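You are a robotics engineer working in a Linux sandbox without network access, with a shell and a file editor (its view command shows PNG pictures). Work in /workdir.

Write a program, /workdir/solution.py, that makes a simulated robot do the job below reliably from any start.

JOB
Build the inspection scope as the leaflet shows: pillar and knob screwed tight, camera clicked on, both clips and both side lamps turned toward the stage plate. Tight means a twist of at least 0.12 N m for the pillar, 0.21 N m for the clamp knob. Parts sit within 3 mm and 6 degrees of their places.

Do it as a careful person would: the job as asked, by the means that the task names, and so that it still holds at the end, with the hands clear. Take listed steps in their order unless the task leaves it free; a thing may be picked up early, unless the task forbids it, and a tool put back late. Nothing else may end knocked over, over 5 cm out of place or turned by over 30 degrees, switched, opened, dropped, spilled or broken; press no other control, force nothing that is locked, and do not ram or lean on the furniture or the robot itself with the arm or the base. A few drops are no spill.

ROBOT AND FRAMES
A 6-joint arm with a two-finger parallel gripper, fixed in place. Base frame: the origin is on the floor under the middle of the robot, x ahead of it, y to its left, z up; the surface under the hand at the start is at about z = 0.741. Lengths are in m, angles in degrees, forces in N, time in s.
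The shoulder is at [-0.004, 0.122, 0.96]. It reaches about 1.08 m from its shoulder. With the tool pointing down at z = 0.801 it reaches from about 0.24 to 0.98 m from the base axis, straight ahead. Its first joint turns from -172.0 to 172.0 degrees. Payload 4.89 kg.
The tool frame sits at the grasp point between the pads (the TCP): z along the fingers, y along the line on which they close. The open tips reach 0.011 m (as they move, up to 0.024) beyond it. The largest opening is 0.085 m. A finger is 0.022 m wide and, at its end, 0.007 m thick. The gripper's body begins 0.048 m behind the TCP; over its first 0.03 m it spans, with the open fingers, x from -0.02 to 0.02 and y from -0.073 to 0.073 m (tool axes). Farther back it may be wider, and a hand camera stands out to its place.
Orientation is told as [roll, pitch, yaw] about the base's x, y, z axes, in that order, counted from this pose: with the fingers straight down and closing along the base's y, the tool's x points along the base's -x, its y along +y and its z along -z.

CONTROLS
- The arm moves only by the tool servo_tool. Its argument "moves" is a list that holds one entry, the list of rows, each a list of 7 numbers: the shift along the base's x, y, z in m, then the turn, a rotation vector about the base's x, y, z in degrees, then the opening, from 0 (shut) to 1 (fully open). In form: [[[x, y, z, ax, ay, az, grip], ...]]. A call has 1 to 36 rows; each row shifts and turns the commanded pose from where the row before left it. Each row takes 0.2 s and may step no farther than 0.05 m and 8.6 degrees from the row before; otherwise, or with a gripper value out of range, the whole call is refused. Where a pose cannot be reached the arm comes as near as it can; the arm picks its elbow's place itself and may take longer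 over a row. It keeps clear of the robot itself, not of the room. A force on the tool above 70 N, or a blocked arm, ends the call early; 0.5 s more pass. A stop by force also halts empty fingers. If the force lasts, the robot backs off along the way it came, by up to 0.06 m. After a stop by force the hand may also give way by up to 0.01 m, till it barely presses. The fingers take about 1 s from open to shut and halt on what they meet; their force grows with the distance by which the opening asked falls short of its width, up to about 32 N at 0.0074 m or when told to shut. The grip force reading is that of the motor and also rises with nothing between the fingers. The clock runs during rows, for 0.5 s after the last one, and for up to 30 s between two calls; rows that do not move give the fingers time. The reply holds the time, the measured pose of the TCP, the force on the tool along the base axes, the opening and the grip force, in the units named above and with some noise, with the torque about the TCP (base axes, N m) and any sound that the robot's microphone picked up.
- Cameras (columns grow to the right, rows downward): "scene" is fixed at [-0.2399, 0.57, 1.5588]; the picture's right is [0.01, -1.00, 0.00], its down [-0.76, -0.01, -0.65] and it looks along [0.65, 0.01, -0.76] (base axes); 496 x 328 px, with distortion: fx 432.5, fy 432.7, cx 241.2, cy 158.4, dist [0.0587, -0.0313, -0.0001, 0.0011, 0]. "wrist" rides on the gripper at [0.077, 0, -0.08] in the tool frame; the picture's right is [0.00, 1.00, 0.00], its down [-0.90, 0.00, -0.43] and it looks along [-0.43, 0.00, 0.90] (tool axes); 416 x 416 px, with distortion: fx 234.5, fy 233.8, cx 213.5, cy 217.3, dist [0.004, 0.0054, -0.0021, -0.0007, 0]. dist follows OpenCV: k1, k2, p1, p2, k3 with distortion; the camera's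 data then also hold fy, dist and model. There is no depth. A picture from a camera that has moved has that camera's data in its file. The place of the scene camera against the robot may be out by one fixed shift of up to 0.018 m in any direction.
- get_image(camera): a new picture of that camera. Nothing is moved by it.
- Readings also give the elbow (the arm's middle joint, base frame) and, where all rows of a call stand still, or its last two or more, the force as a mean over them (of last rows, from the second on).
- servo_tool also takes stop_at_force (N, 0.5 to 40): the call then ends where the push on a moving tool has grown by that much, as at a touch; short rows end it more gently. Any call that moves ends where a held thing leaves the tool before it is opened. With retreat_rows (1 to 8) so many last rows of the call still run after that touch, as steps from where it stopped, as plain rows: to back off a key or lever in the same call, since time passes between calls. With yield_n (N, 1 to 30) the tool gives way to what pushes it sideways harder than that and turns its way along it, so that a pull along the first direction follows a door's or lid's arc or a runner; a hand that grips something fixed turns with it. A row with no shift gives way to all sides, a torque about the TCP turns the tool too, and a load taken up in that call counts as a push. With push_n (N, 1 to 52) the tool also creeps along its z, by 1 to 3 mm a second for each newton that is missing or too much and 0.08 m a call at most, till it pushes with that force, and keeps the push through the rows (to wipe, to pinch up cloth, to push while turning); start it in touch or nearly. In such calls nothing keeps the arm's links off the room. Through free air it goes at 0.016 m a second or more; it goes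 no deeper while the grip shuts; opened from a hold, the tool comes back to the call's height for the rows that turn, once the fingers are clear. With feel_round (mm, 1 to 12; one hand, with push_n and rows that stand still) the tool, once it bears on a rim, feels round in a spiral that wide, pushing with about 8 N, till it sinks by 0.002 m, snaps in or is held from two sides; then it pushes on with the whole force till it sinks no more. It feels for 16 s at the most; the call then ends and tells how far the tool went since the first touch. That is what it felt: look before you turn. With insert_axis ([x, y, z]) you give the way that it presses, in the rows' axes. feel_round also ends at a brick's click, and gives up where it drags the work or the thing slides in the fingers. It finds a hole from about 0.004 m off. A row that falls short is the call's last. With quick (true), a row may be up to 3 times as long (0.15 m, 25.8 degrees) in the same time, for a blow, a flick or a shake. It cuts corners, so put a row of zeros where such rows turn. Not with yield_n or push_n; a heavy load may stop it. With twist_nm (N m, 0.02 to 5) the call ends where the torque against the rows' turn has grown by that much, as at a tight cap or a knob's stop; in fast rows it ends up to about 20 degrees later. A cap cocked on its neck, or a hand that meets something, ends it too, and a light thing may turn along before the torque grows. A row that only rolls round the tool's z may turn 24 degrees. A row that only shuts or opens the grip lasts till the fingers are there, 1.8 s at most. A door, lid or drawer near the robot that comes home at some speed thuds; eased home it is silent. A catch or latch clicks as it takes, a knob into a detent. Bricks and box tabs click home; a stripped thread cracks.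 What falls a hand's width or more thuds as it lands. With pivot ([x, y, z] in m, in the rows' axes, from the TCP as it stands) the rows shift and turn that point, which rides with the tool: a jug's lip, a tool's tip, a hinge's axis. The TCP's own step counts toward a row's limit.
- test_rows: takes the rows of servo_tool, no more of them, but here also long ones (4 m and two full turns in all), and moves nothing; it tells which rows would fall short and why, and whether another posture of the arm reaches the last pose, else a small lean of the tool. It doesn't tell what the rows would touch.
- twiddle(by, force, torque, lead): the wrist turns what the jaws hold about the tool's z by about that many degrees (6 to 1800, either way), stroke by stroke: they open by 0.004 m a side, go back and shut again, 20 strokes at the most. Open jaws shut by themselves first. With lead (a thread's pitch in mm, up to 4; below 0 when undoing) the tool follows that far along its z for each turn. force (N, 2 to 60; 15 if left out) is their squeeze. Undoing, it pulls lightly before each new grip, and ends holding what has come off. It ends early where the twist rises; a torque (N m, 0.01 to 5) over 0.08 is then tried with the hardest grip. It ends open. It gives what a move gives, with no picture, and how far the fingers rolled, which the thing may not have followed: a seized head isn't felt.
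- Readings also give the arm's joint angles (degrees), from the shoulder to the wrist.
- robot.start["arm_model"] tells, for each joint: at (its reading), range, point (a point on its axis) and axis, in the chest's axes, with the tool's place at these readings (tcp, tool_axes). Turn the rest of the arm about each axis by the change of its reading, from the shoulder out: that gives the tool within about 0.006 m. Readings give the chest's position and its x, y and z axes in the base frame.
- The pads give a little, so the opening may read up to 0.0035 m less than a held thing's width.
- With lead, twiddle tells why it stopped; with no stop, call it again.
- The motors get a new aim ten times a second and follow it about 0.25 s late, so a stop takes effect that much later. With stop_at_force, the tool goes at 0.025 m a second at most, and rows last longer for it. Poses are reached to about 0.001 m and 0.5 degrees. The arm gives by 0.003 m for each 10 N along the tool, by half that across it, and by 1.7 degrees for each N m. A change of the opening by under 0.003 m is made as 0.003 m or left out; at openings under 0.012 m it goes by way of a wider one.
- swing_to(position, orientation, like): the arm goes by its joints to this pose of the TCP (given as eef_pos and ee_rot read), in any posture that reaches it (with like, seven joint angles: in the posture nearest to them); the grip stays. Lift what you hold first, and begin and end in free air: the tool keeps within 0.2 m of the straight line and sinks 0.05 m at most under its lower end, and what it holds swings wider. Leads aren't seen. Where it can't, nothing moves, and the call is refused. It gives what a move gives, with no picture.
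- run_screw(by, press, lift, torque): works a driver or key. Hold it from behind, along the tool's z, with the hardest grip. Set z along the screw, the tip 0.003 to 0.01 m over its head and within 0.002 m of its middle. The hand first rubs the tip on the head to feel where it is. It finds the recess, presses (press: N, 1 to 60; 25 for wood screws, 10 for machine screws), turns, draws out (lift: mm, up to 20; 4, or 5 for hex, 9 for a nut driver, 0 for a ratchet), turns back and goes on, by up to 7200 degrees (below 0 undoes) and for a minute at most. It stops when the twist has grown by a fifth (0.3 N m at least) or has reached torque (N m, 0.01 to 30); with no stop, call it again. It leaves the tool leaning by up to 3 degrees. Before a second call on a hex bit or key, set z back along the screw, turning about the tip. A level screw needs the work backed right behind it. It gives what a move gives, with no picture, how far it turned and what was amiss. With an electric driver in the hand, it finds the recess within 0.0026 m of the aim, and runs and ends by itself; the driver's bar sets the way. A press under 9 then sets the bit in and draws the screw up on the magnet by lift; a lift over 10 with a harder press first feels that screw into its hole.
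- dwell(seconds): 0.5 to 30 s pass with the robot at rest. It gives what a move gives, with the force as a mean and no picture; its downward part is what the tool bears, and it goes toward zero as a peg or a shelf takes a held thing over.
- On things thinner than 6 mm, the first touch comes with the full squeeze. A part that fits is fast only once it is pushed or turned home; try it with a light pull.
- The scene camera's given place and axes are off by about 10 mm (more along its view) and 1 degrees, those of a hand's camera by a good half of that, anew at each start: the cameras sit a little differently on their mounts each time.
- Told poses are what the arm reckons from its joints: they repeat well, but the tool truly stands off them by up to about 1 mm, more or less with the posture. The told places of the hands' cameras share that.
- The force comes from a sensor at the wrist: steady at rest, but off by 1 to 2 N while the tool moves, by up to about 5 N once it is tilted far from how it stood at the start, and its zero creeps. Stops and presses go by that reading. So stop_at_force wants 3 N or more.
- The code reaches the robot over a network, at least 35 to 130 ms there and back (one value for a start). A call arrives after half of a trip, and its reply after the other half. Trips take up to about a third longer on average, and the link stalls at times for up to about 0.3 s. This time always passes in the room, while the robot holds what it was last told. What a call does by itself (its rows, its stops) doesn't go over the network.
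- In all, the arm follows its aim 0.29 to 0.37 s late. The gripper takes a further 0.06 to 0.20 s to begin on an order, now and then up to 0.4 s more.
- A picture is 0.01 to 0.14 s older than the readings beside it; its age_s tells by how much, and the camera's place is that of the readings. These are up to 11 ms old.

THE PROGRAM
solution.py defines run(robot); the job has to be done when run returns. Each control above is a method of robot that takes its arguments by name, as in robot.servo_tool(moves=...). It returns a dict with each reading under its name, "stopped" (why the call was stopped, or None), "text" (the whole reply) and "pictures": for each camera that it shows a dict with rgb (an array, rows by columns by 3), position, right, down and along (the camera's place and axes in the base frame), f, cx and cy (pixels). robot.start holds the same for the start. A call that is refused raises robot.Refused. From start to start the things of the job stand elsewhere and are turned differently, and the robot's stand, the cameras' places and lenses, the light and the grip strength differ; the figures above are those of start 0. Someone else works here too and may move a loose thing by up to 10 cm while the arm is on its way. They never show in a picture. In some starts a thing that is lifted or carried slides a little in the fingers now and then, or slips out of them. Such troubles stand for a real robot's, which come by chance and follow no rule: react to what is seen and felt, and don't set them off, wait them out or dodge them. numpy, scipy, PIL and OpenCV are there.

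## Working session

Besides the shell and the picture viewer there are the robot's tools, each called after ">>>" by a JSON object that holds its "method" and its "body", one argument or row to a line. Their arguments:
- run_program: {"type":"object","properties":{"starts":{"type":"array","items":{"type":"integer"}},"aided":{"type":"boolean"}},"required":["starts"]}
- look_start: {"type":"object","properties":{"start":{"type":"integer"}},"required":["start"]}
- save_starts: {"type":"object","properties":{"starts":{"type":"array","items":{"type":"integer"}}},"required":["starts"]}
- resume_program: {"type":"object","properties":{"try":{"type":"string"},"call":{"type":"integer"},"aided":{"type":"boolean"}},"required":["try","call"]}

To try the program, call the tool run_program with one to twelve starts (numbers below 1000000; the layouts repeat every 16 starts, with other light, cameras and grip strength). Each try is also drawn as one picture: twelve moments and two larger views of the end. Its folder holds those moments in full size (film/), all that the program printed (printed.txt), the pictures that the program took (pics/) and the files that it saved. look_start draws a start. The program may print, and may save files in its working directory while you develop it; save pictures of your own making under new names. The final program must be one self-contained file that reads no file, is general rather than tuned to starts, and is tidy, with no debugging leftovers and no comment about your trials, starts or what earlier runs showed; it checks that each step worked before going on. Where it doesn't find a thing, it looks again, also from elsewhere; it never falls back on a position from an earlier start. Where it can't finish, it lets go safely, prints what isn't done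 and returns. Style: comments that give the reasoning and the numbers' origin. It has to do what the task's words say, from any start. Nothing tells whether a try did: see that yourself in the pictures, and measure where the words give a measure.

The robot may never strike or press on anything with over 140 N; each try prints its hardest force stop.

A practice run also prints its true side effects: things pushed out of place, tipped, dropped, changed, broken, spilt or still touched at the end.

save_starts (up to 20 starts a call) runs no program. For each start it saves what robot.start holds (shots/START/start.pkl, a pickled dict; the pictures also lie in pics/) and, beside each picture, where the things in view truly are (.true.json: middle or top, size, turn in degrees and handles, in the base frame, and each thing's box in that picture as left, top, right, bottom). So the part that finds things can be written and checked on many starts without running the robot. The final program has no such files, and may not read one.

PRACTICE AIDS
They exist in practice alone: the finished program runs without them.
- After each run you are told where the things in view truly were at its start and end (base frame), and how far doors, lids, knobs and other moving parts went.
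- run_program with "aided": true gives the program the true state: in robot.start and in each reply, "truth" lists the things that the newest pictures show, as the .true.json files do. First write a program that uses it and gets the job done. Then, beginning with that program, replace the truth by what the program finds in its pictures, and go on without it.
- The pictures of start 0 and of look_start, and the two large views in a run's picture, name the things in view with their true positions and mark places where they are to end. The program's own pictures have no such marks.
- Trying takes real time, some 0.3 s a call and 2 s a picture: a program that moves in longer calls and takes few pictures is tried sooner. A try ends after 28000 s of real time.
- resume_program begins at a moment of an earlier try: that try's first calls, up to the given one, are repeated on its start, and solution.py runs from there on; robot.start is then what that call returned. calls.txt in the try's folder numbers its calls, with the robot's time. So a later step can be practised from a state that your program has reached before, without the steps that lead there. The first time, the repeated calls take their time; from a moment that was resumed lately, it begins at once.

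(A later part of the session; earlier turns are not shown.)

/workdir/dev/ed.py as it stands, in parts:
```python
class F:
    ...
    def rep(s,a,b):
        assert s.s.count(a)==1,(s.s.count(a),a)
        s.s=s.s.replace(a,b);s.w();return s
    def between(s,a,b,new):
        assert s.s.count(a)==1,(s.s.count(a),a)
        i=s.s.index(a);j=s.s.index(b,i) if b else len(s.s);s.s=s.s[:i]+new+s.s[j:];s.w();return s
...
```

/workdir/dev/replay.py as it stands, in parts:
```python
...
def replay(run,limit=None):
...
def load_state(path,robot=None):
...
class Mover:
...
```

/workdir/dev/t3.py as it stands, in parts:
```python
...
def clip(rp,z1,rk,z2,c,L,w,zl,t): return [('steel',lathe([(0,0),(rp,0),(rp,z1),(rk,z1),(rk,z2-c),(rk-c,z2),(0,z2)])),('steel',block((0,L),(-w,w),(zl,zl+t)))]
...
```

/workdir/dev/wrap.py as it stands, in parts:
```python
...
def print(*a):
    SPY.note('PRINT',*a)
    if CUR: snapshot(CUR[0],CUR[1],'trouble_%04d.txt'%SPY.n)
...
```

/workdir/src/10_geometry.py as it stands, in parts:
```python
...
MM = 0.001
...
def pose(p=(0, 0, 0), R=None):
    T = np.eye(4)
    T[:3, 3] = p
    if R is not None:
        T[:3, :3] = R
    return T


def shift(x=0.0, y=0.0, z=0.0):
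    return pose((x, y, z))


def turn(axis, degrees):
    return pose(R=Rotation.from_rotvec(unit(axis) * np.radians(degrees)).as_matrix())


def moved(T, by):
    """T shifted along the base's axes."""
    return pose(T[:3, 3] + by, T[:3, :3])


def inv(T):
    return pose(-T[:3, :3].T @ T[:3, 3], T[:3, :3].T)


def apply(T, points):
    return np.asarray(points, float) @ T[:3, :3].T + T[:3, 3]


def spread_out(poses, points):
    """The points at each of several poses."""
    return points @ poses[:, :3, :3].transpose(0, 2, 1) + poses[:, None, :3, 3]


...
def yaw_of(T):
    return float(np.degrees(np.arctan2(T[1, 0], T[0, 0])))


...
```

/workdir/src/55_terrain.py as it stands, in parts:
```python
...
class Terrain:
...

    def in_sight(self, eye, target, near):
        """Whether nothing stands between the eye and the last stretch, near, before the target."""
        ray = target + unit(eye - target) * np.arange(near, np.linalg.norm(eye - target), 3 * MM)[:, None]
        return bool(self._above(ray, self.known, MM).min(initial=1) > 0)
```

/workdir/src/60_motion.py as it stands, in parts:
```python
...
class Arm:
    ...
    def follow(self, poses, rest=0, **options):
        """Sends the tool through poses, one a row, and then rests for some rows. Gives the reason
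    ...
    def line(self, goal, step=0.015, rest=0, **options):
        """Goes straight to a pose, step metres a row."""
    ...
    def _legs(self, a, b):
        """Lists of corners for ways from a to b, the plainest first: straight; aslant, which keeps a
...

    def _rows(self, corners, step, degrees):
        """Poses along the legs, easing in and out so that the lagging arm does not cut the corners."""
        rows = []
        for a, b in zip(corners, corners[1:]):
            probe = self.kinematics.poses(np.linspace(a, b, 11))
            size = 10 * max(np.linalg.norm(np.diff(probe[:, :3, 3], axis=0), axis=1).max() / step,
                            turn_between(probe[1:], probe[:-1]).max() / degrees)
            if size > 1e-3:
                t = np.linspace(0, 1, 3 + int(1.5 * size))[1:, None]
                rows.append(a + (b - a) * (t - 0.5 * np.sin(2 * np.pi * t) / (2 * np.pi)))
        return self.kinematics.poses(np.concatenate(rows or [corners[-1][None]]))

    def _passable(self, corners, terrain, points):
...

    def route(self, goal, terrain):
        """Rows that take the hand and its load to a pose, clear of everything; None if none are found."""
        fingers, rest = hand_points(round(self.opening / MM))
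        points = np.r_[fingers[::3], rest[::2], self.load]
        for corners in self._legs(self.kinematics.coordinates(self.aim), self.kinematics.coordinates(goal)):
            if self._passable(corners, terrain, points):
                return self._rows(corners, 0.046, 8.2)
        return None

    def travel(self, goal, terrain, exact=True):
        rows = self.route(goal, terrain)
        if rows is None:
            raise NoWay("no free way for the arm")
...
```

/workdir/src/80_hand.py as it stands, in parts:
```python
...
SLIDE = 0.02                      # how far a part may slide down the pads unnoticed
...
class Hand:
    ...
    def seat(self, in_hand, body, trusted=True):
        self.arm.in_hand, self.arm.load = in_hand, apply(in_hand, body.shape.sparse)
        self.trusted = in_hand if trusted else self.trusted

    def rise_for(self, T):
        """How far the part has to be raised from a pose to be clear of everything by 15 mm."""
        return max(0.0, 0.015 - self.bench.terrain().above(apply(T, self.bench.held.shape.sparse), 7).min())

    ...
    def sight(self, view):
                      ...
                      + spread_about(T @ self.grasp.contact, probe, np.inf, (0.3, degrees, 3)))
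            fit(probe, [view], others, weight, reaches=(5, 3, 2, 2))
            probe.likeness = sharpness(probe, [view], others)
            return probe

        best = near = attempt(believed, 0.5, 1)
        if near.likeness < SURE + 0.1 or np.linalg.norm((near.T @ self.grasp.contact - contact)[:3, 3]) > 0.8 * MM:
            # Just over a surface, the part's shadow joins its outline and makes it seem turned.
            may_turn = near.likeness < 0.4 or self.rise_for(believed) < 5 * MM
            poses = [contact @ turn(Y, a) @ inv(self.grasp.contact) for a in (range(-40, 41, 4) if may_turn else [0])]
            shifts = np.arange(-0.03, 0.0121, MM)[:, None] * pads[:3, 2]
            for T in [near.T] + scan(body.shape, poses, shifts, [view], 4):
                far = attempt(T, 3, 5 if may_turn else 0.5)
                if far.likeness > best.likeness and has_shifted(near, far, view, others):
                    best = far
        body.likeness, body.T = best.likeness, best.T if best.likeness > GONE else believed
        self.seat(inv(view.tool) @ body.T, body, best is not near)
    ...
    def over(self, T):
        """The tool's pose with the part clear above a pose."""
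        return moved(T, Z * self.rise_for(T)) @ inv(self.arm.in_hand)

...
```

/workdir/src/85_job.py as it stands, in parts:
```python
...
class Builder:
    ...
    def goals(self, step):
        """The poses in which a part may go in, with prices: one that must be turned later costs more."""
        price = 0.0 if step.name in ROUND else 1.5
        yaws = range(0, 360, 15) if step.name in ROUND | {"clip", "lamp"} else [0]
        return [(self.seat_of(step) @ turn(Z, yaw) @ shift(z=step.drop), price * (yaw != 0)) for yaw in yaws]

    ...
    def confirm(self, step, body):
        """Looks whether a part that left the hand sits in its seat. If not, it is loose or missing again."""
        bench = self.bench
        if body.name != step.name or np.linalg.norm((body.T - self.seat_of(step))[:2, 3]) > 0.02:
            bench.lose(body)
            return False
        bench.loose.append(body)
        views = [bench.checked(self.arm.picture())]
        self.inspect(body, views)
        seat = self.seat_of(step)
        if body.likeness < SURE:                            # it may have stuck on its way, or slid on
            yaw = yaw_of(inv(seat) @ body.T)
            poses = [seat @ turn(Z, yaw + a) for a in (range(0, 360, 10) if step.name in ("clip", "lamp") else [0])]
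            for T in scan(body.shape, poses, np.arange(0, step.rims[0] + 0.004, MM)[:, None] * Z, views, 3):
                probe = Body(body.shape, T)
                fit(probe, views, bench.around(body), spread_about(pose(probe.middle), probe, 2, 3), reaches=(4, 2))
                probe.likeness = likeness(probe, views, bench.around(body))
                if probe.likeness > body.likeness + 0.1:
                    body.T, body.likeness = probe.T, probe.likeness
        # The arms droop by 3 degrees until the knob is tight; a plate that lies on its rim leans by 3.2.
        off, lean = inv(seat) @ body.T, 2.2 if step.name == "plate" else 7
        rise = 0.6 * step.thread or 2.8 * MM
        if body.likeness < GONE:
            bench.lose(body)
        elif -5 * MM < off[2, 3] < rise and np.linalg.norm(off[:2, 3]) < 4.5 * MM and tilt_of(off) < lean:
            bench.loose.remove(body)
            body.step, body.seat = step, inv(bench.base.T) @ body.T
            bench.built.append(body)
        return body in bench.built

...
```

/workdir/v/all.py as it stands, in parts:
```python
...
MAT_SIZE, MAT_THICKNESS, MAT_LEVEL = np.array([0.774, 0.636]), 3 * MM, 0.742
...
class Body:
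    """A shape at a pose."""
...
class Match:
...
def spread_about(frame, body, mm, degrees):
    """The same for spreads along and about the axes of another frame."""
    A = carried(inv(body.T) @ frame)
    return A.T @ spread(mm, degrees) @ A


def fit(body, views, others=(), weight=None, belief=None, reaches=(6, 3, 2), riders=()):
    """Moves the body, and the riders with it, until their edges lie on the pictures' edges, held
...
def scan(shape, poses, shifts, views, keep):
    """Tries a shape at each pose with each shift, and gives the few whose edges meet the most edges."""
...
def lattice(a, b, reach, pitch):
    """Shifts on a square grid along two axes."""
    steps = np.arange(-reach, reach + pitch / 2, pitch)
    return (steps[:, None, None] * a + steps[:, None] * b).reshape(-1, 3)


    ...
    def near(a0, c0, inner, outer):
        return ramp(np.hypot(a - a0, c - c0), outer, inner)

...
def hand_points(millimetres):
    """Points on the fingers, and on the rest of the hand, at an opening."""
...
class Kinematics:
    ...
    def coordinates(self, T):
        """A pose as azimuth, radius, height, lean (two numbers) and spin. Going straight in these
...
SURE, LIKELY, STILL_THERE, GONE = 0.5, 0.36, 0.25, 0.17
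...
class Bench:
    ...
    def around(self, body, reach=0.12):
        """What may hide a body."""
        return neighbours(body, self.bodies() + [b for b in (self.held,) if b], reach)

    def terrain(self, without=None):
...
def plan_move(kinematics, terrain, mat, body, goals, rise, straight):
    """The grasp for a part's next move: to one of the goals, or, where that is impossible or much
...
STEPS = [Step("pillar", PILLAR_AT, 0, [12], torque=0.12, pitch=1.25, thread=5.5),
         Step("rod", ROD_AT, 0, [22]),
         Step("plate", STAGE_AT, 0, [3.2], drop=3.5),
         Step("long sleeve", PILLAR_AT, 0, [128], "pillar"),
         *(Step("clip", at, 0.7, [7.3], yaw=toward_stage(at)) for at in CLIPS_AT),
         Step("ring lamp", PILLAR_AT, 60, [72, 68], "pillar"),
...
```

View /workdir/v/a.png

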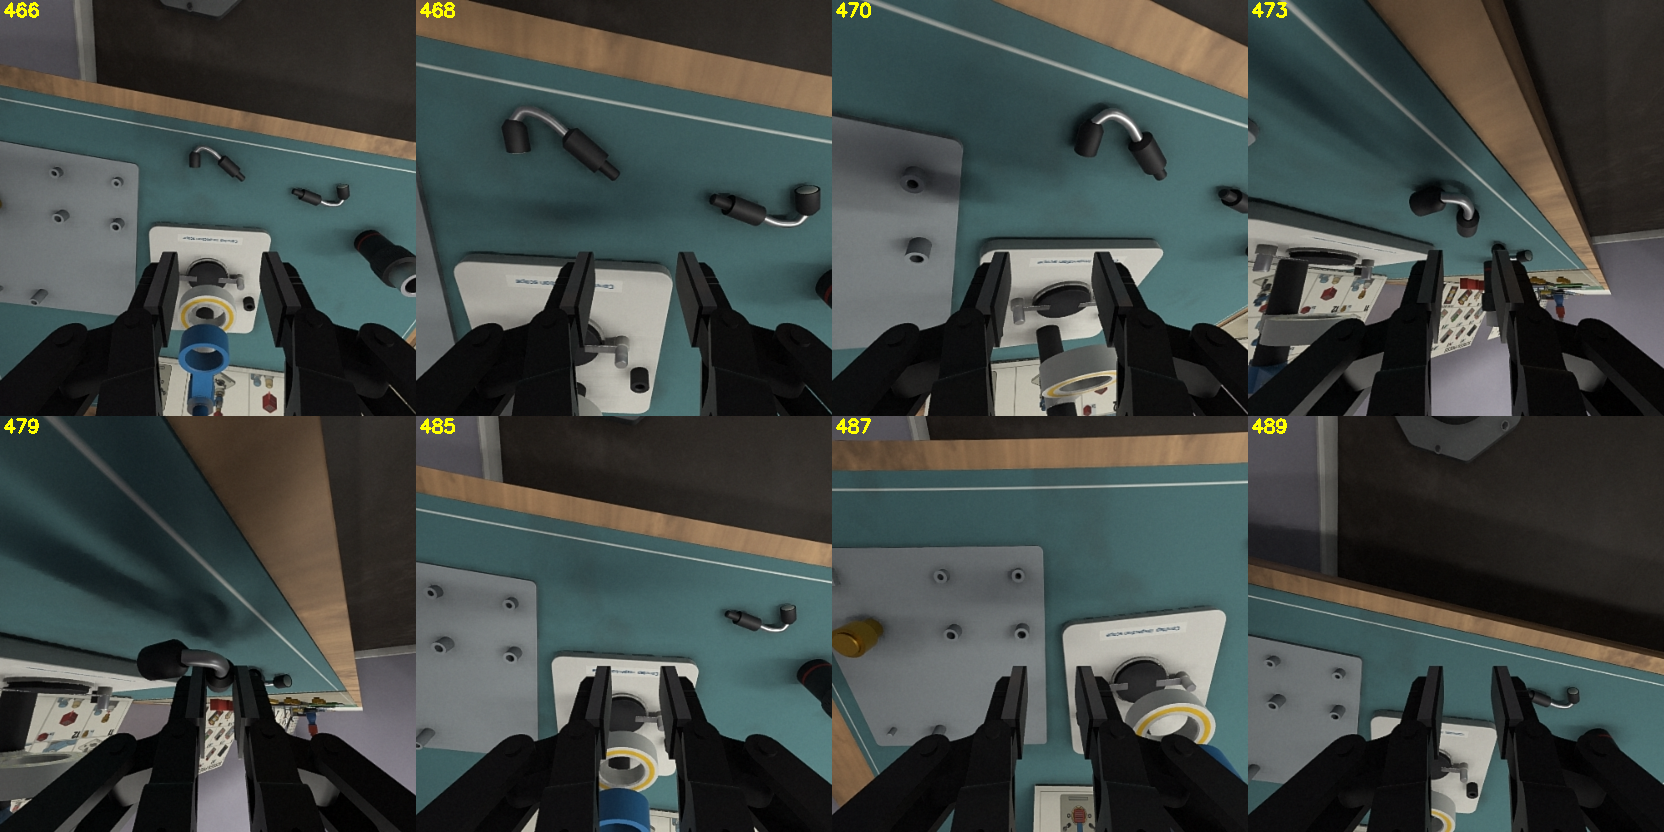

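```bash
cd /workdir; for r in runs/02[5-8]_* runs/032_*; do if grep -q "left the tool" $r/log.txt 2>/dev/null; then echo "== $r"; grep -n "left the tool\|examine.*True\|recovered\| plan " $r/log.txt | awk '/examine/{last=$0} /left the tool/ && !/PRINT/{print "   before:", prev; print "   SLIP", $0; want=1} /examine/{prev=$0} /recovered/ && want{print "   after:", last; want=0}' | cut -c1-190; fi; done 2>/dev/null | head -150
```

```text
== runs/026_start29
   before: 295:721 examine camera True 0.65 [-0.04 -0.09 -0.77  0.    0.   -0.05] tilt 0 [197. -69.  27.]
   SLIP 301:735 travel/carry [ 636.7  496.5 1049. ] F [0.  0.5 0.2] M [-7  3 -4] w19.2 stopped in row 10: the held thing left the tool; the command heard: thud
   after: 304:750 examine camera True 0.67 [-0.15  0.33  0.13  0.6   0.27  0.  ] tilt 0 [195. -73.  27.]
== runs/026_start49
   before: 76:221 examine plate True 0.66 [-0.84  0.42  0.66 -2.46 -3.13  6.53] tilt 0 [   0. -107.   18.]
   SLIP 90:247 travel/carry [439.6 493.5 816.3] F [ 0.  -0.7  0.7] M [ 7 -3  2] w28.0 stopped in row 19: the held thing left the tool; the command
   after: 93:271 examine plate True 0.58 [-0.08 -0.18  0.57  1.03  1.89 16.12] tilt 5 [   7. -110.   20.]
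== runs/027_start20
   before: 240:633 examine lamp True 0.55 [-0.49  0.75  0.23  0.06  0.24 -0.09] tilt 90 [-205.  -99.    7.]
   SLIP 243:641 lift/attempt [325.2 772.3 783.4] F [-0.7 -0.6 -1.3] M [  3 -25   4] w0.0 stopped in row 7: the held thing left the tool; the commande
   after: 245:655 examine lamp True 0.57 [-0.01  0.39 -0.02  0.24  0.21  0.19] tilt 90 [-203.  -98.    7.]
== runs/027_start32
   before: 667:1293 examine adapter True 0.56 [-0.43  0.1  -0.1  -0.54  0.61  6.54] tilt 0 [305.  82.  20.]
   SLIP 671:1303 travel/carry [ 571.   681.7 1033.3] F [-0.7  0.2 -0.3] M [  0 -16   1] w0.0 stopped in row 19: the held thing left the tool; the command heard: thud
   after: 674:1322 examine adapter True 0.48 [ 0.55  0.6   0.38  1.65 -0.44  0.28] tilt 91 [  88. -122.   16.]
== runs/027_start65
   before: 99:265 examine clip True 0.54 [ 0.23  0.04  0.18 -0.26  0.09  0.03] tilt 90 [ 376. -101.    5.]
   SLIP 103:275 travel/carry [710.6 234.6 892.1] F [-1.2  0.9  1.3] M [-13 -15   1] w0.0 stopped in row 5: the held thing left the tool; the commande
   after: 117:369 examine clip True 0.41 [ -3.77   1.69  14.11 156.24  -1.13  82.93] tilt 90 [ 394. -119.    4.]
   before: 162:484 examine short sleeve True 0.68 [ 0.52  0.18  0.28 -0.01 -1.08  2.26] tilt 5 [ 397. -213.   14.]
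   SLIP 166:494 travel/carry [617.3 317.4 979.5] F [-0.7  0.9  0.4] M [-12  -9   0] w0.0 stopped in row 19: the held thing left the tool; the command heard: thud
   after: 169:509 examine short sleeve True 0.69 [ 0.1   0.42 -0.02  0.12  0.16  3.16] tilt 0 [ 306. -143.   20.]
== runs/028_start34
   before: 59:189 examine long sleeve True 0.73 [ 0.71  1.95 -0.17  0.01 -0.01 -4.65] tilt 0 [ 262. -199.   35.]
   SLIP 63:200 travel/carry [ 581.6  624.  1022.8] F [-0.6  0.6  0.2] M [-15  -7   1] w0.0 stopped in row 6: the held thing left the tool; the commande heard: thud
   after: 66:215 examine long sleeve True 0.60 [-0.07 -0.61 -0.5  -0.98 -0.68  5.33] tilt 90 [101. -11.  15.]
   before: 130:385 examine ring lamp True 0.63 [-0.17  0.03  0.13 -0.01  0.    0.09] tilt 0 [-257.   35.    9.]
   SLIP 134:396 travel/carry [441.9 869.1 894.5] F [-0.5  0.4  0.5] M [-12  -6   1] w1.5 stopped in row 5: the held thing left the tool; the commande
   after: 137:411 examine ring lamp True 0.64 [-0.28 -0.02 -0.24 -0.04  0.22  0.03] tilt 0 [-255.   23.    9.]
   before: 173:485 examine lens arm True 0.66 [-0.01  0.39  0.61  0.01 -0.    0.04] tilt 0 [-344. -220.   11.]
   SLIP 177:495 travel/carry [197.4 850.8 950.8] F [-0.4 -0.3  0. ] M [-3 -1  2] w14.4 stopped in row 7: the held thing left the tool; the commande
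   after: 180:510 examine lens arm True 0.68 [ 0.31  0.09  0.11  0.02 -0.4   0.01] tilt 0 [-414. -226.   11.]
   before: 281:786 examine lamp True 0.55 [ 0.47 -0.32  0.06 -0.24 -0.54 -0.34] tilt 90 [ -30. -250.    8.]
   SLIP 285:796 travel/carry [389.1 545.7 949.2] F [-2.1 -1.3  0.9] M [  8  -6 -26] w0.0 stopped in row 7: the held thing left the tool; the commande
== runs/028_start35
   before: 5:48 examine pillar True 0.48 [ 0.25 -0.03  0.15 -0.01 -0.   -5.65] tilt 0 [349. -36.  80.]
   SLIP 8:56 lift/attempt [838.3 341.1 904.2] F [0.  0.2 0.1] M [-2 -1 -2] w7.3 stopped in row 8: the held thing left the tool; the commande
   after: 10:74 examine pillar True 0.48 [-0.12 -0.23  0.5   0.02  0.02 -9.37] tilt 0 [349. -35.  80.]
== runs/028_start36
   before: 18:161 examine pillar True 0.37 [ 0.2  -0.07  0.22  0.03  0.02 -5.2 ] tilt 0 [321. -23.  80.]
   SLIP 21:170 lift/attempt [754.6 441.6 905. ] F [0.4 0.1 0.3] M [ 5 -2 -1] w7.5 stopped in row 9: the held thing left the tool; the commande
   after: 23:188 examine pillar True 0.37 [-0.18  0.03  0.21  0.03  0.02 -7.63] tilt 0 [321. -24.  80.]
   before: 129:432 examine clip True 0.31 [ 0.17 -0.11  0.02 -0.16 -0.45  0.5 ] tilt 90 [-131. -182.    5.]
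   SLIP 133:442 travel/carry [300.3 661.6 823.8] F [ 0.   0.1 -0.5] M [ 2 -1 -2] w0.0 stopped in row 20: the held thing left the tool; the command
   after: 158:726 examine clip True 0.36 [10.5  -3.27 -0.43 -6.6  -9.66 16.25] tilt 6 [-416.  265.    5.]
== runs/028_start39
   before: 72:208 examine clip True 0.77 [-0.08  0.04  0.03 -0.41  0.5  -0.43] tilt 14 [  52. -245.    8.]
   SLIP 76:218 travel/carry [582.5 -57.  851.5] F [-1.1 -0.3 -0.4] M [  3 -14   0] w0.0 stopped in row 5: the held thing left the tool; the commande
   after: 79:233 examine clip True 0.75 [-0.25  0.41  0.76  0.1   0.63 -0.18] tilt 14 [  53. -247.    8.]
   before: 81:239 examine clip True 0.76 [ 0.37  0.1  -0.27  1.26 -0.02 -0.77] tilt 14 [ 112. -298.    8.]
   SLIP 85:249 travel/carry [ 542.2 -114.3  852. ] F [0.1 0.3 0. ] M [-5  3 -2] w0.0 stopped in row 6: the held thing left the tool; the commande
   after: 88:264 examine clip True 0.54 [ 0.2  -0.36  0.09  0.38  0.13  0.52] tilt 154 [ 175. -320.    5.]
   before: 90:270 examine clip True 0.73 [-0.01 -0.17  0.21  0.2   0.12 -0.1 ] tilt 14 [  52. -247.    9.]
   SLIP 94:280 travel/carry [582.5 -55.9 853.2] F [-0.7 -0.9  0. ] M [11 -7  3] w0.0 stopped in row 5: the held thing left the tool; the commande
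   after: 97:299 examine clip True 0.47 [-4.08  0.16 -0.38  0.46 -0.32  0.12] tilt 90 [  41. -245.    5.]
== runs/028_start48
   before: 396:872 examine lamp True 0.58 [-0.04 -0.96 -0.21 -0.14  0.43 -0.04] tilt 90 [ -39. -240.    7.]
   SLIP 400:882 travel/carry [356.5 622.7 926.3] F [ 0.1 -0.8  1.6] M [21  6  1] w0.0 stopped in row 6: the held thing left the tool; the commande
   after: 403:901 examine lamp True 0.49 [ 0.05 -0.51 -0.14 -0.66  0.07 -0.91] tilt 90 [  30. -177.    8.]
   before: 461:1035 examine camera True 0.71 [-0.82 -0.57  0.73 -1.47  0.55 -0.29] tilt 4 [ 396. -268.   22.]
   SLIP 466:1047 travel/carry [ 618.7  416.1 1053.1] F [ 1.5 -1.3 -1.1] M [23 20  2] w0.0 stopped in row 24: the held thing left the tool; the command heard: thud
   after: 469:1062 examine camera True 0.67 [-0.02 -0.22 -0.05  0.33  0.47  0.53] tilt 91 [ 257. -124.   28.]
== runs/028_start60
   before: 121:266 examine long sleeve True 0.75 [ 0.38  0.56 -0.8   0.05  0.04 15.95] tilt 0 [256.  99.  30.]
   SLIP 125:277 travel/carry [ 674.8  690.7 1017.8] F [-2.7 -1.4 -0.2] M [ 16 -37   4] w0.0 stopped in row 16: the held thing left the tool; the command heard: thud
   after: 128:292 examine long sleeve True 0.72 [ 0.05 -0.14 -0.25 -0.   -0.05  0.04] tilt 90 [ 123. -152.   20.]
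   before: 212:463 examine lens arm True 0.66 [-0.06 -0.15 -0.16 -0.02  0.    0.01] tilt 0 [-336.   20.   11.]
   SLIP 216:473 travel/carry [275.2 711.  824.6] F [0.8 0.9 0.3] M [-17  10   9] w0.0 stopped in row 14: the held thing left the tool; the command
   after: 219:488 examine lens arm True 0.68 [ 0.28 -0.02 -0.3   0.02 -0.43 -0.03] tilt 0 [-279. -177.   11.]
== runs/032_start50
   before: 117:360 examine ring lamp True 0.60 [ 0.03 -0.32 -0.06 -0.18  0.37 -0.  ] tilt 0 [-256.   35.    9.]
   SLIP 121:371 travel/carry [442.  868.8 896.2] F [-0.6  1.4 -0.9] M [-18  -6  -4] w18.0 stopped in row 5: the held thing left the tool; the commande
   after: 124:386 examine ring lamp True 0.61 [-0.13  0.02  0.08  0.07  0.24  0.04] tilt 0 [-252.   27.    9.]
   before: 225:630 examine lamp True 0.58 [ 0.1   0.41 -0.08  0.42  0.02  1.71] tilt 100 [ 367. -105.   10.]
   SLIP 229:640 travel/carry [751.3 387.7 933.5] F [ 0.8 -1.   0.1] M [19  8 -5] w0.0 stopped in row 5: the held thing left the tool; the commande
   after: 232:655 examine lamp True 0.56 [ 0.06 -0.13 -0.05  0.86 -0.38  1.11] tilt 90 [ 310. -104.   12.]
== runs/032_start51
   before: 236:564 examine lamp True 0.59 [-0.15  0.02 -0.16  0.02 -0.16  0.15] tilt 90 [-161. -235.    7.]
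   SLIP 240:574 travel/carry [335.8 565.3 838.3] F [0.4 0.8 2.1] M [-31   6   2] w0.0 stopped in row 6: the held thing left the tool; the commande
   after: 243:589 examine lamp True 0.56 [ 0.14 -0.06  0.16  0.16  0.03  0.98] tilt 90 [-216. -263.    8.]
== runs/032_start52
   before: 250:636 examine lamp True 0.60 [ 0.18  0.19  0.1   0.1  -0.    0.46] tilt 102 [ 257. -284.   11.]
   SLIP 254:646 travel/carry [548.9 447.7 863.8] F [ 0.2 -1.3 -1.2] M [18  7 -5] w0.0 stopped in row 16: the held thing left the tool; the command
   after: 257:665 examine lamp True 0.54 [ 0.06 -0.76  0.08 -0.52 -0.07 -1.51] tilt 90 [ 129. -145.   13.]
== runs/032_start53
   before: 50:151 examine plate True 0.80 [-0.01  0.    0.03  0.03  0.13  1.98] tilt 0 [-100. -274.    4.]
   SLIP 54:161 travel/carry [287.2 609.2 848.6] F [0.3 0.2 1.1] M [-2  4  2] w7.6 stopped in row 10: the held thing left the tool; the command
   after: 57:176 examine plate True 0.73 [ 0.06  0.21 -0.65  0.69  3.24 -9.69] tilt 0 [ -26. -237.    4.]
== runs/032_start58
   before: 3:40 examine pillar True 0.49 [-0.12 -0.2   0.61 -0.02 -0.   51.99] tilt 0 [320. -22.  80.]
   SLIP 6:48 lift/attempt [755.1 512.2 904.3] F [ 0.3 -0.4 -0.5] M [8 6 0] w7.1 stopped in row 10: the held thing left the tool; the command
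   after: 8:66 examine pillar True 0.45 [-0.1  -0.21  0.26  0.    0.03  7.07] tilt 0 [320. -22.  80.]
   before: 141:338 examine lens arm True 0.63 [-0.12 -0.15 -0.08 -0.01 -0.01 -0.02] tilt 0 [-280.  -45.   11.]
   SLIP 145:348 travel/carry [342.3 889.5 824.6] F [0.5 0.4 0.2] M [-6  9 -6] w0.0 stopped in row 5: the held thing left the tool; the commande
   after: 148:363 examine lens arm True 0.64 [-0.03 -0.08  0.16 -0.07 -0.16  0.02] tilt 0 [-281.  -46.   11.]
```

```bash
cd /workdir; ls runs/032_start50 | head -40; cat dev/t44.py; sed -n 80,140p dev/wrap.py; nproc
```

```text
calls.txt
film
film.png
log.txt
o_0044.png
o_0064.png
o_0072.png
o_0080.png
o_0088.png
o_0096.png
o_0106.png
o_0115.png
o_0117.png
o_0120.png
o_0123.png
o_0143.png
o_0152.png
o_0154.png
o_0157.png
o_0160.png
o_0175.png
o_0184.png
o_0187.png
o_0190.png
o_0193.png
o_0206.png
o_0216.png
o_0218.png
o_0221.png
o_0224.png
o_0241.png
o_0250.png
o_0252.png
o_0255.png
o_0258.png
o_0274.png
o_0284.png
o_0293.png
o_0295.png
o_0303.png
# can fallen parts be brought to their seats?
exec(open('/workdir/dev/replay.py').read())
rng=np.random.default_rng(int(sys.argv[3]) if len(sys.argv)>3 else 0)
names=sys.argv[1].split(',');N=int(sys.argv[2])
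runs=['028_start56','028_start48','028_start60','028_start43','027_start20','026_start23','027_start38','026_start31']
for name in names:
  i=[k for k,s in enumerate(STEPS) if s.name==name][-1]
  for r,(rest,_) in enumerate(rests_of(name,True)):
    if r<len(rests_of(name,False)) and os.environ.get('ALL') is None: continue
    res=[];t0=time.time()
    for k in range(N):
        run=runs[k%len(runs)];b,_=load_state(f'/workdir/runs/{run}/state_{i:02d}.txt',Mover());B=b.bench;step=STEPS[i]
        body=[p for p in B.loose if p.name==name][0];terrain=B.terrain(body);G=B.ground()
        while True:
            T=G.carrying(body.shape,B.mat@shift(rng.uniform(-.35,.35),rng.uniform(-.33,.05))@turn(Z,rng.uniform(0,360))@rest)
            P=apply(T,body.shape.sparse)
            if terrain.above(P,7).min()>-1*MM and G.above(P).min()<1*MM: break
        body.T=T;body.stops=0;s=''
        for m in range(7):
            g,final=plan_move(b.arm.kinematics,terrain,B.mat,body,b.goals(step),step.rims[0]+.02,bool(step.torque))
            if not g: s+='X';break
            s+='%d>'%tilt_of(body.T)
            if final: s+='ok';break
            lying=body.shape.resting(-g.goal[2,:3]);d=(g.goal@inv(lying));body.stops+=tilt_of(body.T)<135;body.T=G.carrying(body.shape,aligned(d,Z)@lying)
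        else: s+='LOOP'
        res.append(s)
    print(name,'tilt %d'%tilt_of(rest),'%.0fs'%((time.time()-t0)/N),*res,flush=True)
class Uk(pickle.Unpickler):
    def persistent_load(s,k): return SHARED.get(k)
    def find_class(s,m,n): return globals()[n] if n in('Builder','Arm','Bench','Hand','Body','Kinematics','Grasp','Step') else super().find_class(m,n)
def snapshot(b,i,name=None):
    import io
    b.bench._terrain=b.bench._ground=None,None;f=io.BytesIO();Pk(f).dump((b,i,SPY.n));open(name or 'state_%02d.txt'%i,'w').write('%d %s'%(SPY.n,base64.b64encode(zlib.compress(f.getvalue())).decode()))
def run(robot):
    import io,types
    global SPY,SHARED
    SPY=Spy(robot);SHARED={'robot':SPY,'TRAY':TRAY,**{'s'+k:v for k,v in SHAPES.items()},**{'step%d'%i:s for i,s in enumerate(STEPS)}}
    if __name__ not in sys.modules or not hasattr(sys.modules[__name__],'Builder'):
        m=types.ModuleType(__name__);m.__dict__.update(globals());sys.modules[__name__]=m
    if STATE:
        s=min(STATE,key=lambda s:abs(s[0]-robot.start['time_s']))
        b,first,SPY.n=Uk(io.BytesIO(zlib.decompress(base64.b64decode(s[1])))).load();last=s[2];B=b.bench
        B._ground=None,None;B.__dict__.setdefault('decoys',[])
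        for p in B.bodies()+[B.held]*bool(B.held): p.__dict__.setdefault('unseen_from',[]);p.__dict__.setdefault('misses',0)
    else:
        b,first,last=Builder(SPY),0,LAST;b.survey()
        SPY.note('survey',fmt(b.arm.mount),b.bench.missing,[(p.name,round(p.likeness,2)) for p in b.bench.loose])
        if SPY.truth:
            bad=[]
            for p in b.bench.loose+[b.bench.base]:
                d=min([np.linalg.norm(p.middle-t['centre']) for t in SPY.truth if p.name.split()[0] in t['name'] and p.name.split()[-1] in t['name']] or [9])
                if d>.0045: bad.append('%s %.0fmm %.2f'%(p.name,d*1e3,p.likeness))
            dup=[p.name for p in b.bench.loose for q in b.bench.loose if id(p)<id(q) and np.linalg.norm(p.middle-q.middle)<.02]
            builtins.print('SURVEY',SPY.n,'missing',b.bench.missing,'bad',bad,'dup',dup,'tray',b.bench.tray is not None)
    for i,step in list(enumerate(STEPS))[first:last]:
        CUR[:]=b,i;snapshot(b,i);SPY.note('=====',i,step.name,'t=%.0f'%SPY.last['time_s'],'cpu=%.0f'%time.process_time(),'MB=%.0f'%(__import__('resource').getrusage(0).ru_maxrss/1024))
        try: b.do(step)
        except Exception:
            builtins.print('FAILED at',i,step.name,traceback.format_exc().strip().split('\n')[-1]);SPY.note(traceback.format_exc());snapshot(b,i,'trouble_end.txt');b.retire(step);return
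    snapshot(b,last)
    if last==16: b.retire(step);SPY.note('retired')
2
```

```bash
cd /workdir; cat dev/ed.py; cat > v/e1.py <<'E'
exec(open('dev/ed.py').read())
f=F('src/55_terrain.py')
f.rep('''    def in_sight(self, eye, target, near):''','''    def peril(self, points):
        """The price of carrying a part through points. One that falls bounces on by some 0.6 of
        its height, and the table ends 35 mm in front of the mat."""
        _, y, height = np.maximum(apply(self.back, points) + Y * (MAT_SIZE[1] / 2 + 0.035), MM).T
        return (np.exp(-y / (0.6 * height)) + height / 2).sum()

    def in_sight(self, eye, target, near):''')
f=F('src/60_motion.py')
f.rep('''    def _rows(self, corners, step, degrees):''','''    def _detours(self, a, b):
        """Lists of corners for ways by chance that keep low at first, and rise at some other place."""
        up = np.array([0, 0, 1.0, 0, 0, 0])
        for _ in range(400):
            along, turned_by = self.chance.uniform(0, 0.8), np.clip(self.chance.uniform(-0.5, 1.5), 0, 1)
            via = a + (b - a) * np.repeat([along, 0, turned_by], (2, 1, 3))
            via[:3] += self.chance.normal((0, 0, 0.05), (0.15, 0.08, 0.025))
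            top = max(via[2], b[2]) + max(0.0, self.chance.uniform(-0.06, 0.12))
            yield [a, a + up * 0.025, via, via + up * (top - via[2]) * self.chance.integers(2), b + up * (top - b[2]), b]

    def _rows(self, corners, step, degrees):''')
f.rep('''    def route(self, goal, terrain):
        """Rows that take the hand and its load to a pose, clear of everything; None if none are found."""
        fingers, rest = hand_points(round(self.opening / MM))
        points = np.r_[fingers[::3], rest[::2], self.load]
        for corners in self._legs(self.kinematics.coordinates(self.aim), self.kinematics.coordinates(goal)):
            if self._passable(corners, terrain, points):
                return self._rows(corners, 0.046, 8.2)
        return None

    def travel(self, goal, terrain, exact=True):
        rows = self.route(goal, terrain)
''','''    def route(self, goal, terrain, careful=False):
        """Rows that take the hand and its load to a pose, clear of everything; None if none are found.
        careful: a detour is taken where it keeps the load much lower, or farther from the table's edge."""
        fingers, rest = hand_points(round(self.opening / MM))
        points = np.r_[fingers[::3], rest[::2], self.load]
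        a, b = map(self.kinematics.coordinates, (self.aim, goal))

        def first_of(ways):
            return next((corners for corners in ways if self._passable(corners, terrain, points)), None)

        def peril(corners):
            return terrain.peril(spread_out(self._rows(corners, 0.046, 8.2), self.load.mean(0)[None])[:, 0])

        way = first_of(self._legs(a, b))
        if way and careful:
            limit = 0.85 * peril(way)
            priced = sorted(((peril(corners), corners) for corners in self._detours(a, b)), key=lambda pair: pair[0])
            way = first_of(corners for price, corners in priced if price < limit) or way
        return way and self._rows(way, 0.046, 8.2)

    def travel(self, goal, terrain, exact=True):
        rows = self.route(goal, terrain, careful=len(self.load) > 0)
''')
f=F('src/80_hand.py')
f.rep('''            may_turn = near.likeness < 0.4 or self.rise_for(believed) < 5 * MM''','''            may_turn = self.rise_for(believed) < 5 * MM''')
E
python v/e1.py
cat > dev/t52.py <<'E'
# carry routes, plain against careful
exec(open('/workdir/dev/replay.py').read())
class Rb(Mover): pass
for run in sys.argv[1].split(','):
  for i in map(int,sys.argv[2].split(',')):
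    fn=f'/workdir/runs/{run}/state_{i:02d}.txt'
    if not os.path.exists(fn): continue
    R=Mover();b,_=load_state(fn,R);B=b.bench;arm=b.arm;R.arm=arm;step=STEPS[i];hand=b.hand
    body=[p for p in B.loose if p.name==step.name][0]
    g,final=plan_move(arm.kinematics,B.terrain(body),B.mat,body,b.goals(step),step.rims[0]+.02,bool(step.torque))
    if not g: continue
    R.w=g.width;B.loose.remove(body);B.held=body;hand.grasp=g;hand.seat(inv(g.T),body);arm.aim=body.T@g.T;arm.follow([],1)
    arm.line(moved(arm.aim,Z*hand.rise_for(hand.part)));terrain=B.terrain()
    goal,load=hand.over(g.goal),arm.load;c=load.mean(0)
    arm.load=np.concatenate([load]+[load[::2]-SLIDE*t[2,:3] for t in (arm.tool,goal)]);goal=moved(goal,Z*SLIDE)
    out=[]
    for careful in (False,True):
        t0=time.time();rows=arm.route(goal,terrain,careful)
        if rows is None: out.append('none');continue
        P=spread_out(rows,c[None])[:,0];q=apply(terrain.back,P)
        off=np.exp(-np.maximum(q[:,1]+.353,MM)/(.6*q[:,2]))
        out.append('%4.1fs n%2d peril %.2f maxoff %.2f h@6 %3d hmax %3d'%(time.time()-t0,len(rows),terrain.peril(P),off.max(),q[min(6,len(q)-1),2]*1000,q[:,2].max()*1000))
    print(run[-7:],'%-12s'%step.name,np.round(apply(terrain.back,body.middle)[:2]*1000),'|',' | '.join(out),flush=True)
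E
(timeout 250 python dev/t52.py 028_start34,028_start48,032_start50,032_start51,032_start52 11,12 & timeout 250 python dev/t52.py 028_start34,028_start39 0,2,3,4,6,7,8,13,14,15; wait)
```

```text
class F:
    def __init__(s,p): s.p='/workdir/'+p;s.s=open(s.p).read()
    def rep(s,a,b):
        assert s.s.count(a)==1,(s.s.count(a),a)
        s.s=s.s.replace(a,b);s.w();return s
    def between(s,a,b,new):
        assert s.s.count(a)==1,(s.s.count(a),a)
        i=s.s.index(a);j=s.s.index(b,i) if b else len(s.s);s.s=s.s[:i]+new+s.s[j:];s.w();return s
    def w(s): open(s.p,'w').write(s.s)
start34 pillar       [320. -23.] |  0.0s n38 peril 9.93 maxoff 0.17 h@6 277 hmax 277 |  0.7s n33 peril 4.00 maxoff 0.07 h@6 160 hmax 160
start34 lamp         [ 366. -105.] |  0.0s n41 peril 3.13 maxoff 0.14 h@6  77 hmax  92 |  0.6s n44 peril 2.25 maxoff 0.08 h@6  69 hmax  73
start34 plate        [-280.  -56.] |  0.0s n45 peril 8.05 maxoff 0.12 h@6 196 hmax 196 |  1.5s n40 peril 5.19 maxoff 0.34 h@6  69 hmax  94
start34 lamp         [-195. -220.] |  0.0s n17 peril 1.29 maxoff 0.10 h@6  58 hmax  72 |  0.4s n17 peril 1.29 maxoff 0.10 h@6  58 hmax  72
start48 lamp         [ 137. -327.] |  0.0s n28 peril 10.43 maxoff 0.73 h@6 172 hmax 193 |  0.5s n26 peril 2.76 maxoff 0.33 h@6  83 hmax 123
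start48 lamp         [  92. -114.] |  0.0s n32 peril 7.46 maxoff 0.33 h@6 182 hmax 182 |  0.6s n30 peril 1.78 maxoff 0.12 h@6  62 hmax  93
start50 lamp         [ 367. -105.] |  0.0s n47 peril 11.75 maxoff 0.37 h@6 179 hmax 182 |  1.1s n48 peril 4.96 maxoff 0.11 h@6  75 hmax  84
start50 lamp         [ -10. -250.] |  0.0s n34 peril 11.15 maxoff 0.47 h@6 220 hmax 243 |  1.2s n38 peril 8.93 maxoff 0.40 h@6  68 hmax 204
start51 lamp         [-158. -219.] |  0.0s n12 peril 0.29 maxoff 0.00 h@6  51 hmax  57 |  0.3s n12 peril 0.29 maxoff 0.00 h@6  51 hmax  57
start51 lamp         [-160. -235.] |  0.0s n26 peril 2.66 maxoff 0.08 h@6  81 hmax 153 |  0.5s n26 peril 1.48 maxoff 0.02 h@6  76 hmax 124
start52 lamp         [345. 111.] |  0.0s n41 peril 9.30 maxoff 0.38 h@6 210 hmax 242 |  1.7s n41 peril 9.30 maxoff 0.38 h@6 210 hmax 242
start52 lamp         [ 129. -145.] |  0.0s n31 peril 9.49 maxoff 0.39 h@6 228 hmax 242 |  1.7s n31 peril 7.76 maxoff 0.32 h@6 120 hmax 197
start34 long sleeve  [ 261. -201.] |  0.0s n24 peril 4.10 maxoff 0.12 h@6 112 hmax 261 |  0.4s n26 peril 2.72 maxoff 0.09 h@6  91 hmax 231
start34 clip         [ -19. -310.] |  0.0s n13 peril 1.45 maxoff 0.25 h@6  79 hmax  97 |  0.4s n14 peril 1.27 maxoff 0.22 h@6  76 hmax  83
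start34 ring lamp    [-257.   35.] |  0.0s n64 peril 15.27 maxoff 0.15 h@6 223 hmax 260 |  1.4s n64 peril 15.27 maxoff 0.15 h@6 223 hmax 260
start34 short sleeve [285. 164.] |  0.0s n21 peril 2.61 maxoff 0.08 h@6 214 hmax 214 |  0.4s n19 peril 1.80 maxoff 0.08 h@6 128 hmax 214
start34 lens arm     [-344. -220.] |  0.0s n45 peril 8.52 maxoff 0.15 h@6  86 hmax 260 |  0.6s n43 peril 4.77 maxoff 0.10 h@6  62 hmax 210
start39 pillar       [320. -24.] |  0.0s n39 peril 9.05 maxoff 0.14 h@6 277 hmax 277 |  0.3s n31 peril 2.53 maxoff 0.02 h@6 139 hmax 139
start39 plate        [-280.  -43.] |  0.0s n30 peril 2.77 maxoff 0.05 h@6 146 hmax 146 |  0.6s n27 peril 1.03 maxoff 0.00 h@6  77 hmax  77
start39 long sleeve  [ 299. -326.] |  0.0s n32 peril 9.37 maxoff 0.57 h@6  97 hmax 261 |  0.6s n32 peril 9.37 maxoff 0.57 h@6  97 hmax 261
start39 clip         [  52. -245.] |  0.0s n18 peril 1.45 maxoff 0.08 h@6  85 hmax 117 |  0.4s n17 peril 0.90 maxoff 0.04 h@6  70 hmax  75
```

```bash
cd /workdir; cat > v/e2.py <<'E'
exec(open('dev/ed.py').read())
f=F('src/55_terrain.py')
f.rep('''        """The price of carrying a part through points. One that falls bounces on by some 0.6 of
        its height, and the table ends 35 mm in front of the mat."""''','''        """The price of carrying a part through points. One that falls rolls some 20 mm and bounces on
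        by 0.6 of its height, and the table ends 35 mm in front of the mat."""''')
f.rep("np.exp(-y / (0.6 * height))","np.exp(-y / (0.02 + 0.6 * height))")
f=F('src/60_motion.py')
f.rep("for _ in range(400):","for _ in range(800):")
f.rep("(0.15, 0.08, 0.025)","(0.2, 0.1, 0.025)")
f=F('src/85_job.py')
f.between('''        if body.likeness < SURE:                            # it may have stuck''','''                probe = Body(body.shape, T)
                fit(probe, views, bench.around(body), spread_about(pose(probe.middle), probe, 2, 3), reaches=(4, 2))''','''        if body.likeness < SURE or step.name == "clip":     # it may have stuck on its way, or slid on
            yaw = yaw_of(inv(seat) @ body.T)
            poses = [seat @ turn(Z, yaw + a) for a in (range(0, 360, 10) if step.name in ("clip", "lamp") else [0])]
            guesses = scan(body.shape, poses, np.arange(0, step.rims[0] + 0.004, MM)[:, None] * Z, views, 3)
            if step.name == "clip":                         # beside its hole, it leans on its blade by 14 degrees
                perched = [T @ shift(z=step.rims[0]) @ turn(Y, 14) for T in poses]
                guesses += scan(body.shape, perched, lattice(X, Y, 0.007, MM), views, 2)
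            for T in guesses:
''')
E
python v/e2.py; cat runs/02[6-8]_*/log.txt runs/032_*/log.txt | grep "confirm clip" | python -c "
import sys,re,numpy as np
A=[]
for l in sys.stdin:
    m=re.search(r'clip (\w+) ([\d.]+) \[(.*)\]',l);v=[float(x) for x in m[3].split()];A.append([m[1]=='True',float(m[2]),np.hypot(*v[:2]),v[2],np.hypot(*v[3:5]),v[5]])
A=np.array(A);np.set_printoptions(precision=2,suppress=True);T=A[A[:,0]>0];print(len(A),len(T));print(np.percentile(T,[0,2,10,50,90,98,100],axis=0));print(A[A[:,0]==0])"
cat runs/02[6-8]_*/log.txt runs/032_*/log.txt | grep "confirm lamp" | python -c "
import sys,re,numpy as np
A=[]
for l in sys.stdin:
    m=re.search(r'lamp (\w+) ([\d.]+) \[(.*)\]',l);v=[float(x) for x in m[3].split()];A.append([m[1]=='True',float(m[2]),np.hypot(*v[:2]),v[2],np.hypot(*v[3:5]),v[5]])
A=np.array(A);np.set_printoptions(precision=2,suppress=True);T=A[A[:,0]>0];print(len(A),len(T));print(np.percentile(T,[0,2,10,50,90,98,100],axis=0));print(A[A[:,0]==0])"; grep -B12 "confirm clip" runs/032_start50/log.txt | cut -c1-150 | head -40
```

```text
81 77
[[   1.      0.44    0.04   -0.85    0.06 -118.58]
 [   1.      0.46    0.05   -0.68    0.11  -91.35]
 [   1.      0.5     0.14   -0.42    0.36   -0.69]
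 [   1.      0.62    0.38    0.05    1.03    0.06]
 [   1.      0.7     0.64    0.44    1.71    1.35]
 [   1.      0.72    0.75    0.68    2.12  165.57]
 [   1.      0.73    0.84    0.78    2.51  166.22]]
[[   0.      0.34  116.94   45.94  112.79 -108.24]
 [   0.      0.69  141.69   62.41   14.32   55.58]
 [   0.      0.58  208.63   62.72   11.79  -22.28]
 [   0.      0.64  141.68   63.15    9.07   65.54]]
148 142
[[  1.     0.37   0.18  -1.43   0.19 -57.87]
 [  1.     0.41   0.26  -0.91   0.6   -3.9 ]
 [  1.     0.45   0.45  -0.45   1.06  -2.57]
 [  1.     0.51   0.9    0.08   2.26   6.54]
 [  1.     0.57   1.89   0.75   4.05 147.98]
 [  1.     0.6    2.75   1.16   5.48 163.41]
 [  1.     0.61   2.86   1.59   5.95 166.09]]
[[   0.      0.55   95.74    7.87   90.34  -19.83]
 [   0.      0.49  214.12  174.6   109.21  103.88]
 [   0.      0.55  224.73  149.1    96.29  -61.91]
 [   0.      0.48  281.28  159.67  126.82 -102.96]
 [   0.      0.5   178.51   57.75   91.38   67.72]
 [   0.      0.5   138.78   74.36   67.25   94.34]]
248 took clip w11.2 [-0.62  0.    0.79  0.    0.41 -0.  ]
250 sight clip 0.56 [ 0.2  -0.08  0.03 -0.02  0.18  0.77]
252 sight clip 0.56 [ 0.02 -0.01  0.18  0.02  0.26 -0.29]
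252 aims base [ 0.28 -0.03 -0.31] aim [0. 0. 0.] part [ 0.54 -0.72 42.32 -0.21 -0.09] lag [ 0.18  0.26  0.21 -0.06 -0.11 -0.09]
255 sight clip 0.64 [-0.14  0.04 -0.22 -0.   -0.22  0.21]
255 aims base [-0.26  0.16  0.16] aim [0. 0. 0.] part [-0.24  0.11 11.34 -0.25  0.15] lag [-0.06 -0.05 -0.21 -0.1   0.04 -0.01]
258 sight clip 0.64 [-0.   -0.02 -0.02  0.    0.03 -0.03]
258 aims base [ 0.29 -0.06  0.02] aim [0. 0. 0.] part [ 0.02  0.26 11.3   0.17  0.3 ] lag [-0.04 -0.1  -0.02  0.08 -0.18  0.13]
259 pass_rim/lower [528.9 622.4 799.7] F [-0.7 -0.6  0.4] M [ 10 -11  -2] w11.2 
260 pass_rim/lower [528.9 622.4 794.7] F [-1.  -0.1  0.7] M [  5 -15   0] w10.8 
261 lower/attempt [528.8 622.3 790.5] F [-1.4 -1.3  5.8] M [ 6 -1  0] w10.8 
261 home [ 0.05 -0.1  -0.51] [-0.81 -1.    5.69]
266 confirm clip True 0.59 [ 0.61 -0.25 -0.01 -0.71 -1.32  0.26]
--
320 took clip w10.8 [ 0.65  0.   -0.31  0.   -0.21 -0.  ]
322 sight clip 0.36 [-0.07  0.23 -0.3  -0.01  0.07  0.96]
324 sight clip 0.44 [ 0.09 -0.46  0.32 -0.09  0.04  0.69]
324 aims base [-0.13 -0.06  0.3 ] aim [0. 0. 0.] part [-0.32 -0.52 42.67 -0.1  -0.23] lag [-0.17 -0.01 -0.05 -0.16 -0.09  0.05]
327 sight clip 0.45 [-0.02 -0.01 -0.1   0.02 -0.42 -0.11]
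327 aims base [ 0.04 -0.08  0.18] aim [0. 0. 0.] part [ 0.24 -0.24 11.32 -0.24  0.12] lag [-0.19  0.12 -0.08  0.    0.1  -0.15]
330 sight clip 0.45 [ 0.    0.01  0.02  0.01  0.05 -0.23]
330 aims base [ 0.02 -0.03  0.02] aim [0. 0. 0.] part [ 0.28 -0.24 11.31 -0.19  0.11] lag [-0.03  0.12  0.06 -0.01 -0.12 -0.12]
331 pass_rim/lower [444.9 679.7 795.4] F [0.7 0.4 1.8] M [-9 25  1] w10.8 
332 pass_rim/lower [445.3 680.2 789.8] F [1.3 1.8 2.2] M [-14  25  -1] w10.8 
333 lower/attempt [445.4 680.2 785.9] F [ 0.  -0.   7.6] M [-9 12 -4] w10.8 
333 home [-0.3  -0.12 -0.09] [-0.39 -1.41  5.45]
340 confirm clip True 0.47 [  0.06   0.14  -0.38   0.17  -2.26 164.09]
347 took clip w10.8 [-0.26  0.    0.42  0.    0.06 -0.  ]
349 swivel/do [461.5 690.  791.9] F [ 3.2  4.2 -0.2] M [16 -6 -2] w10.8 
354 confirm clip True 0.55 [ 0.09  0.08 -0.51  0.16 -0.86 -0.68]
```

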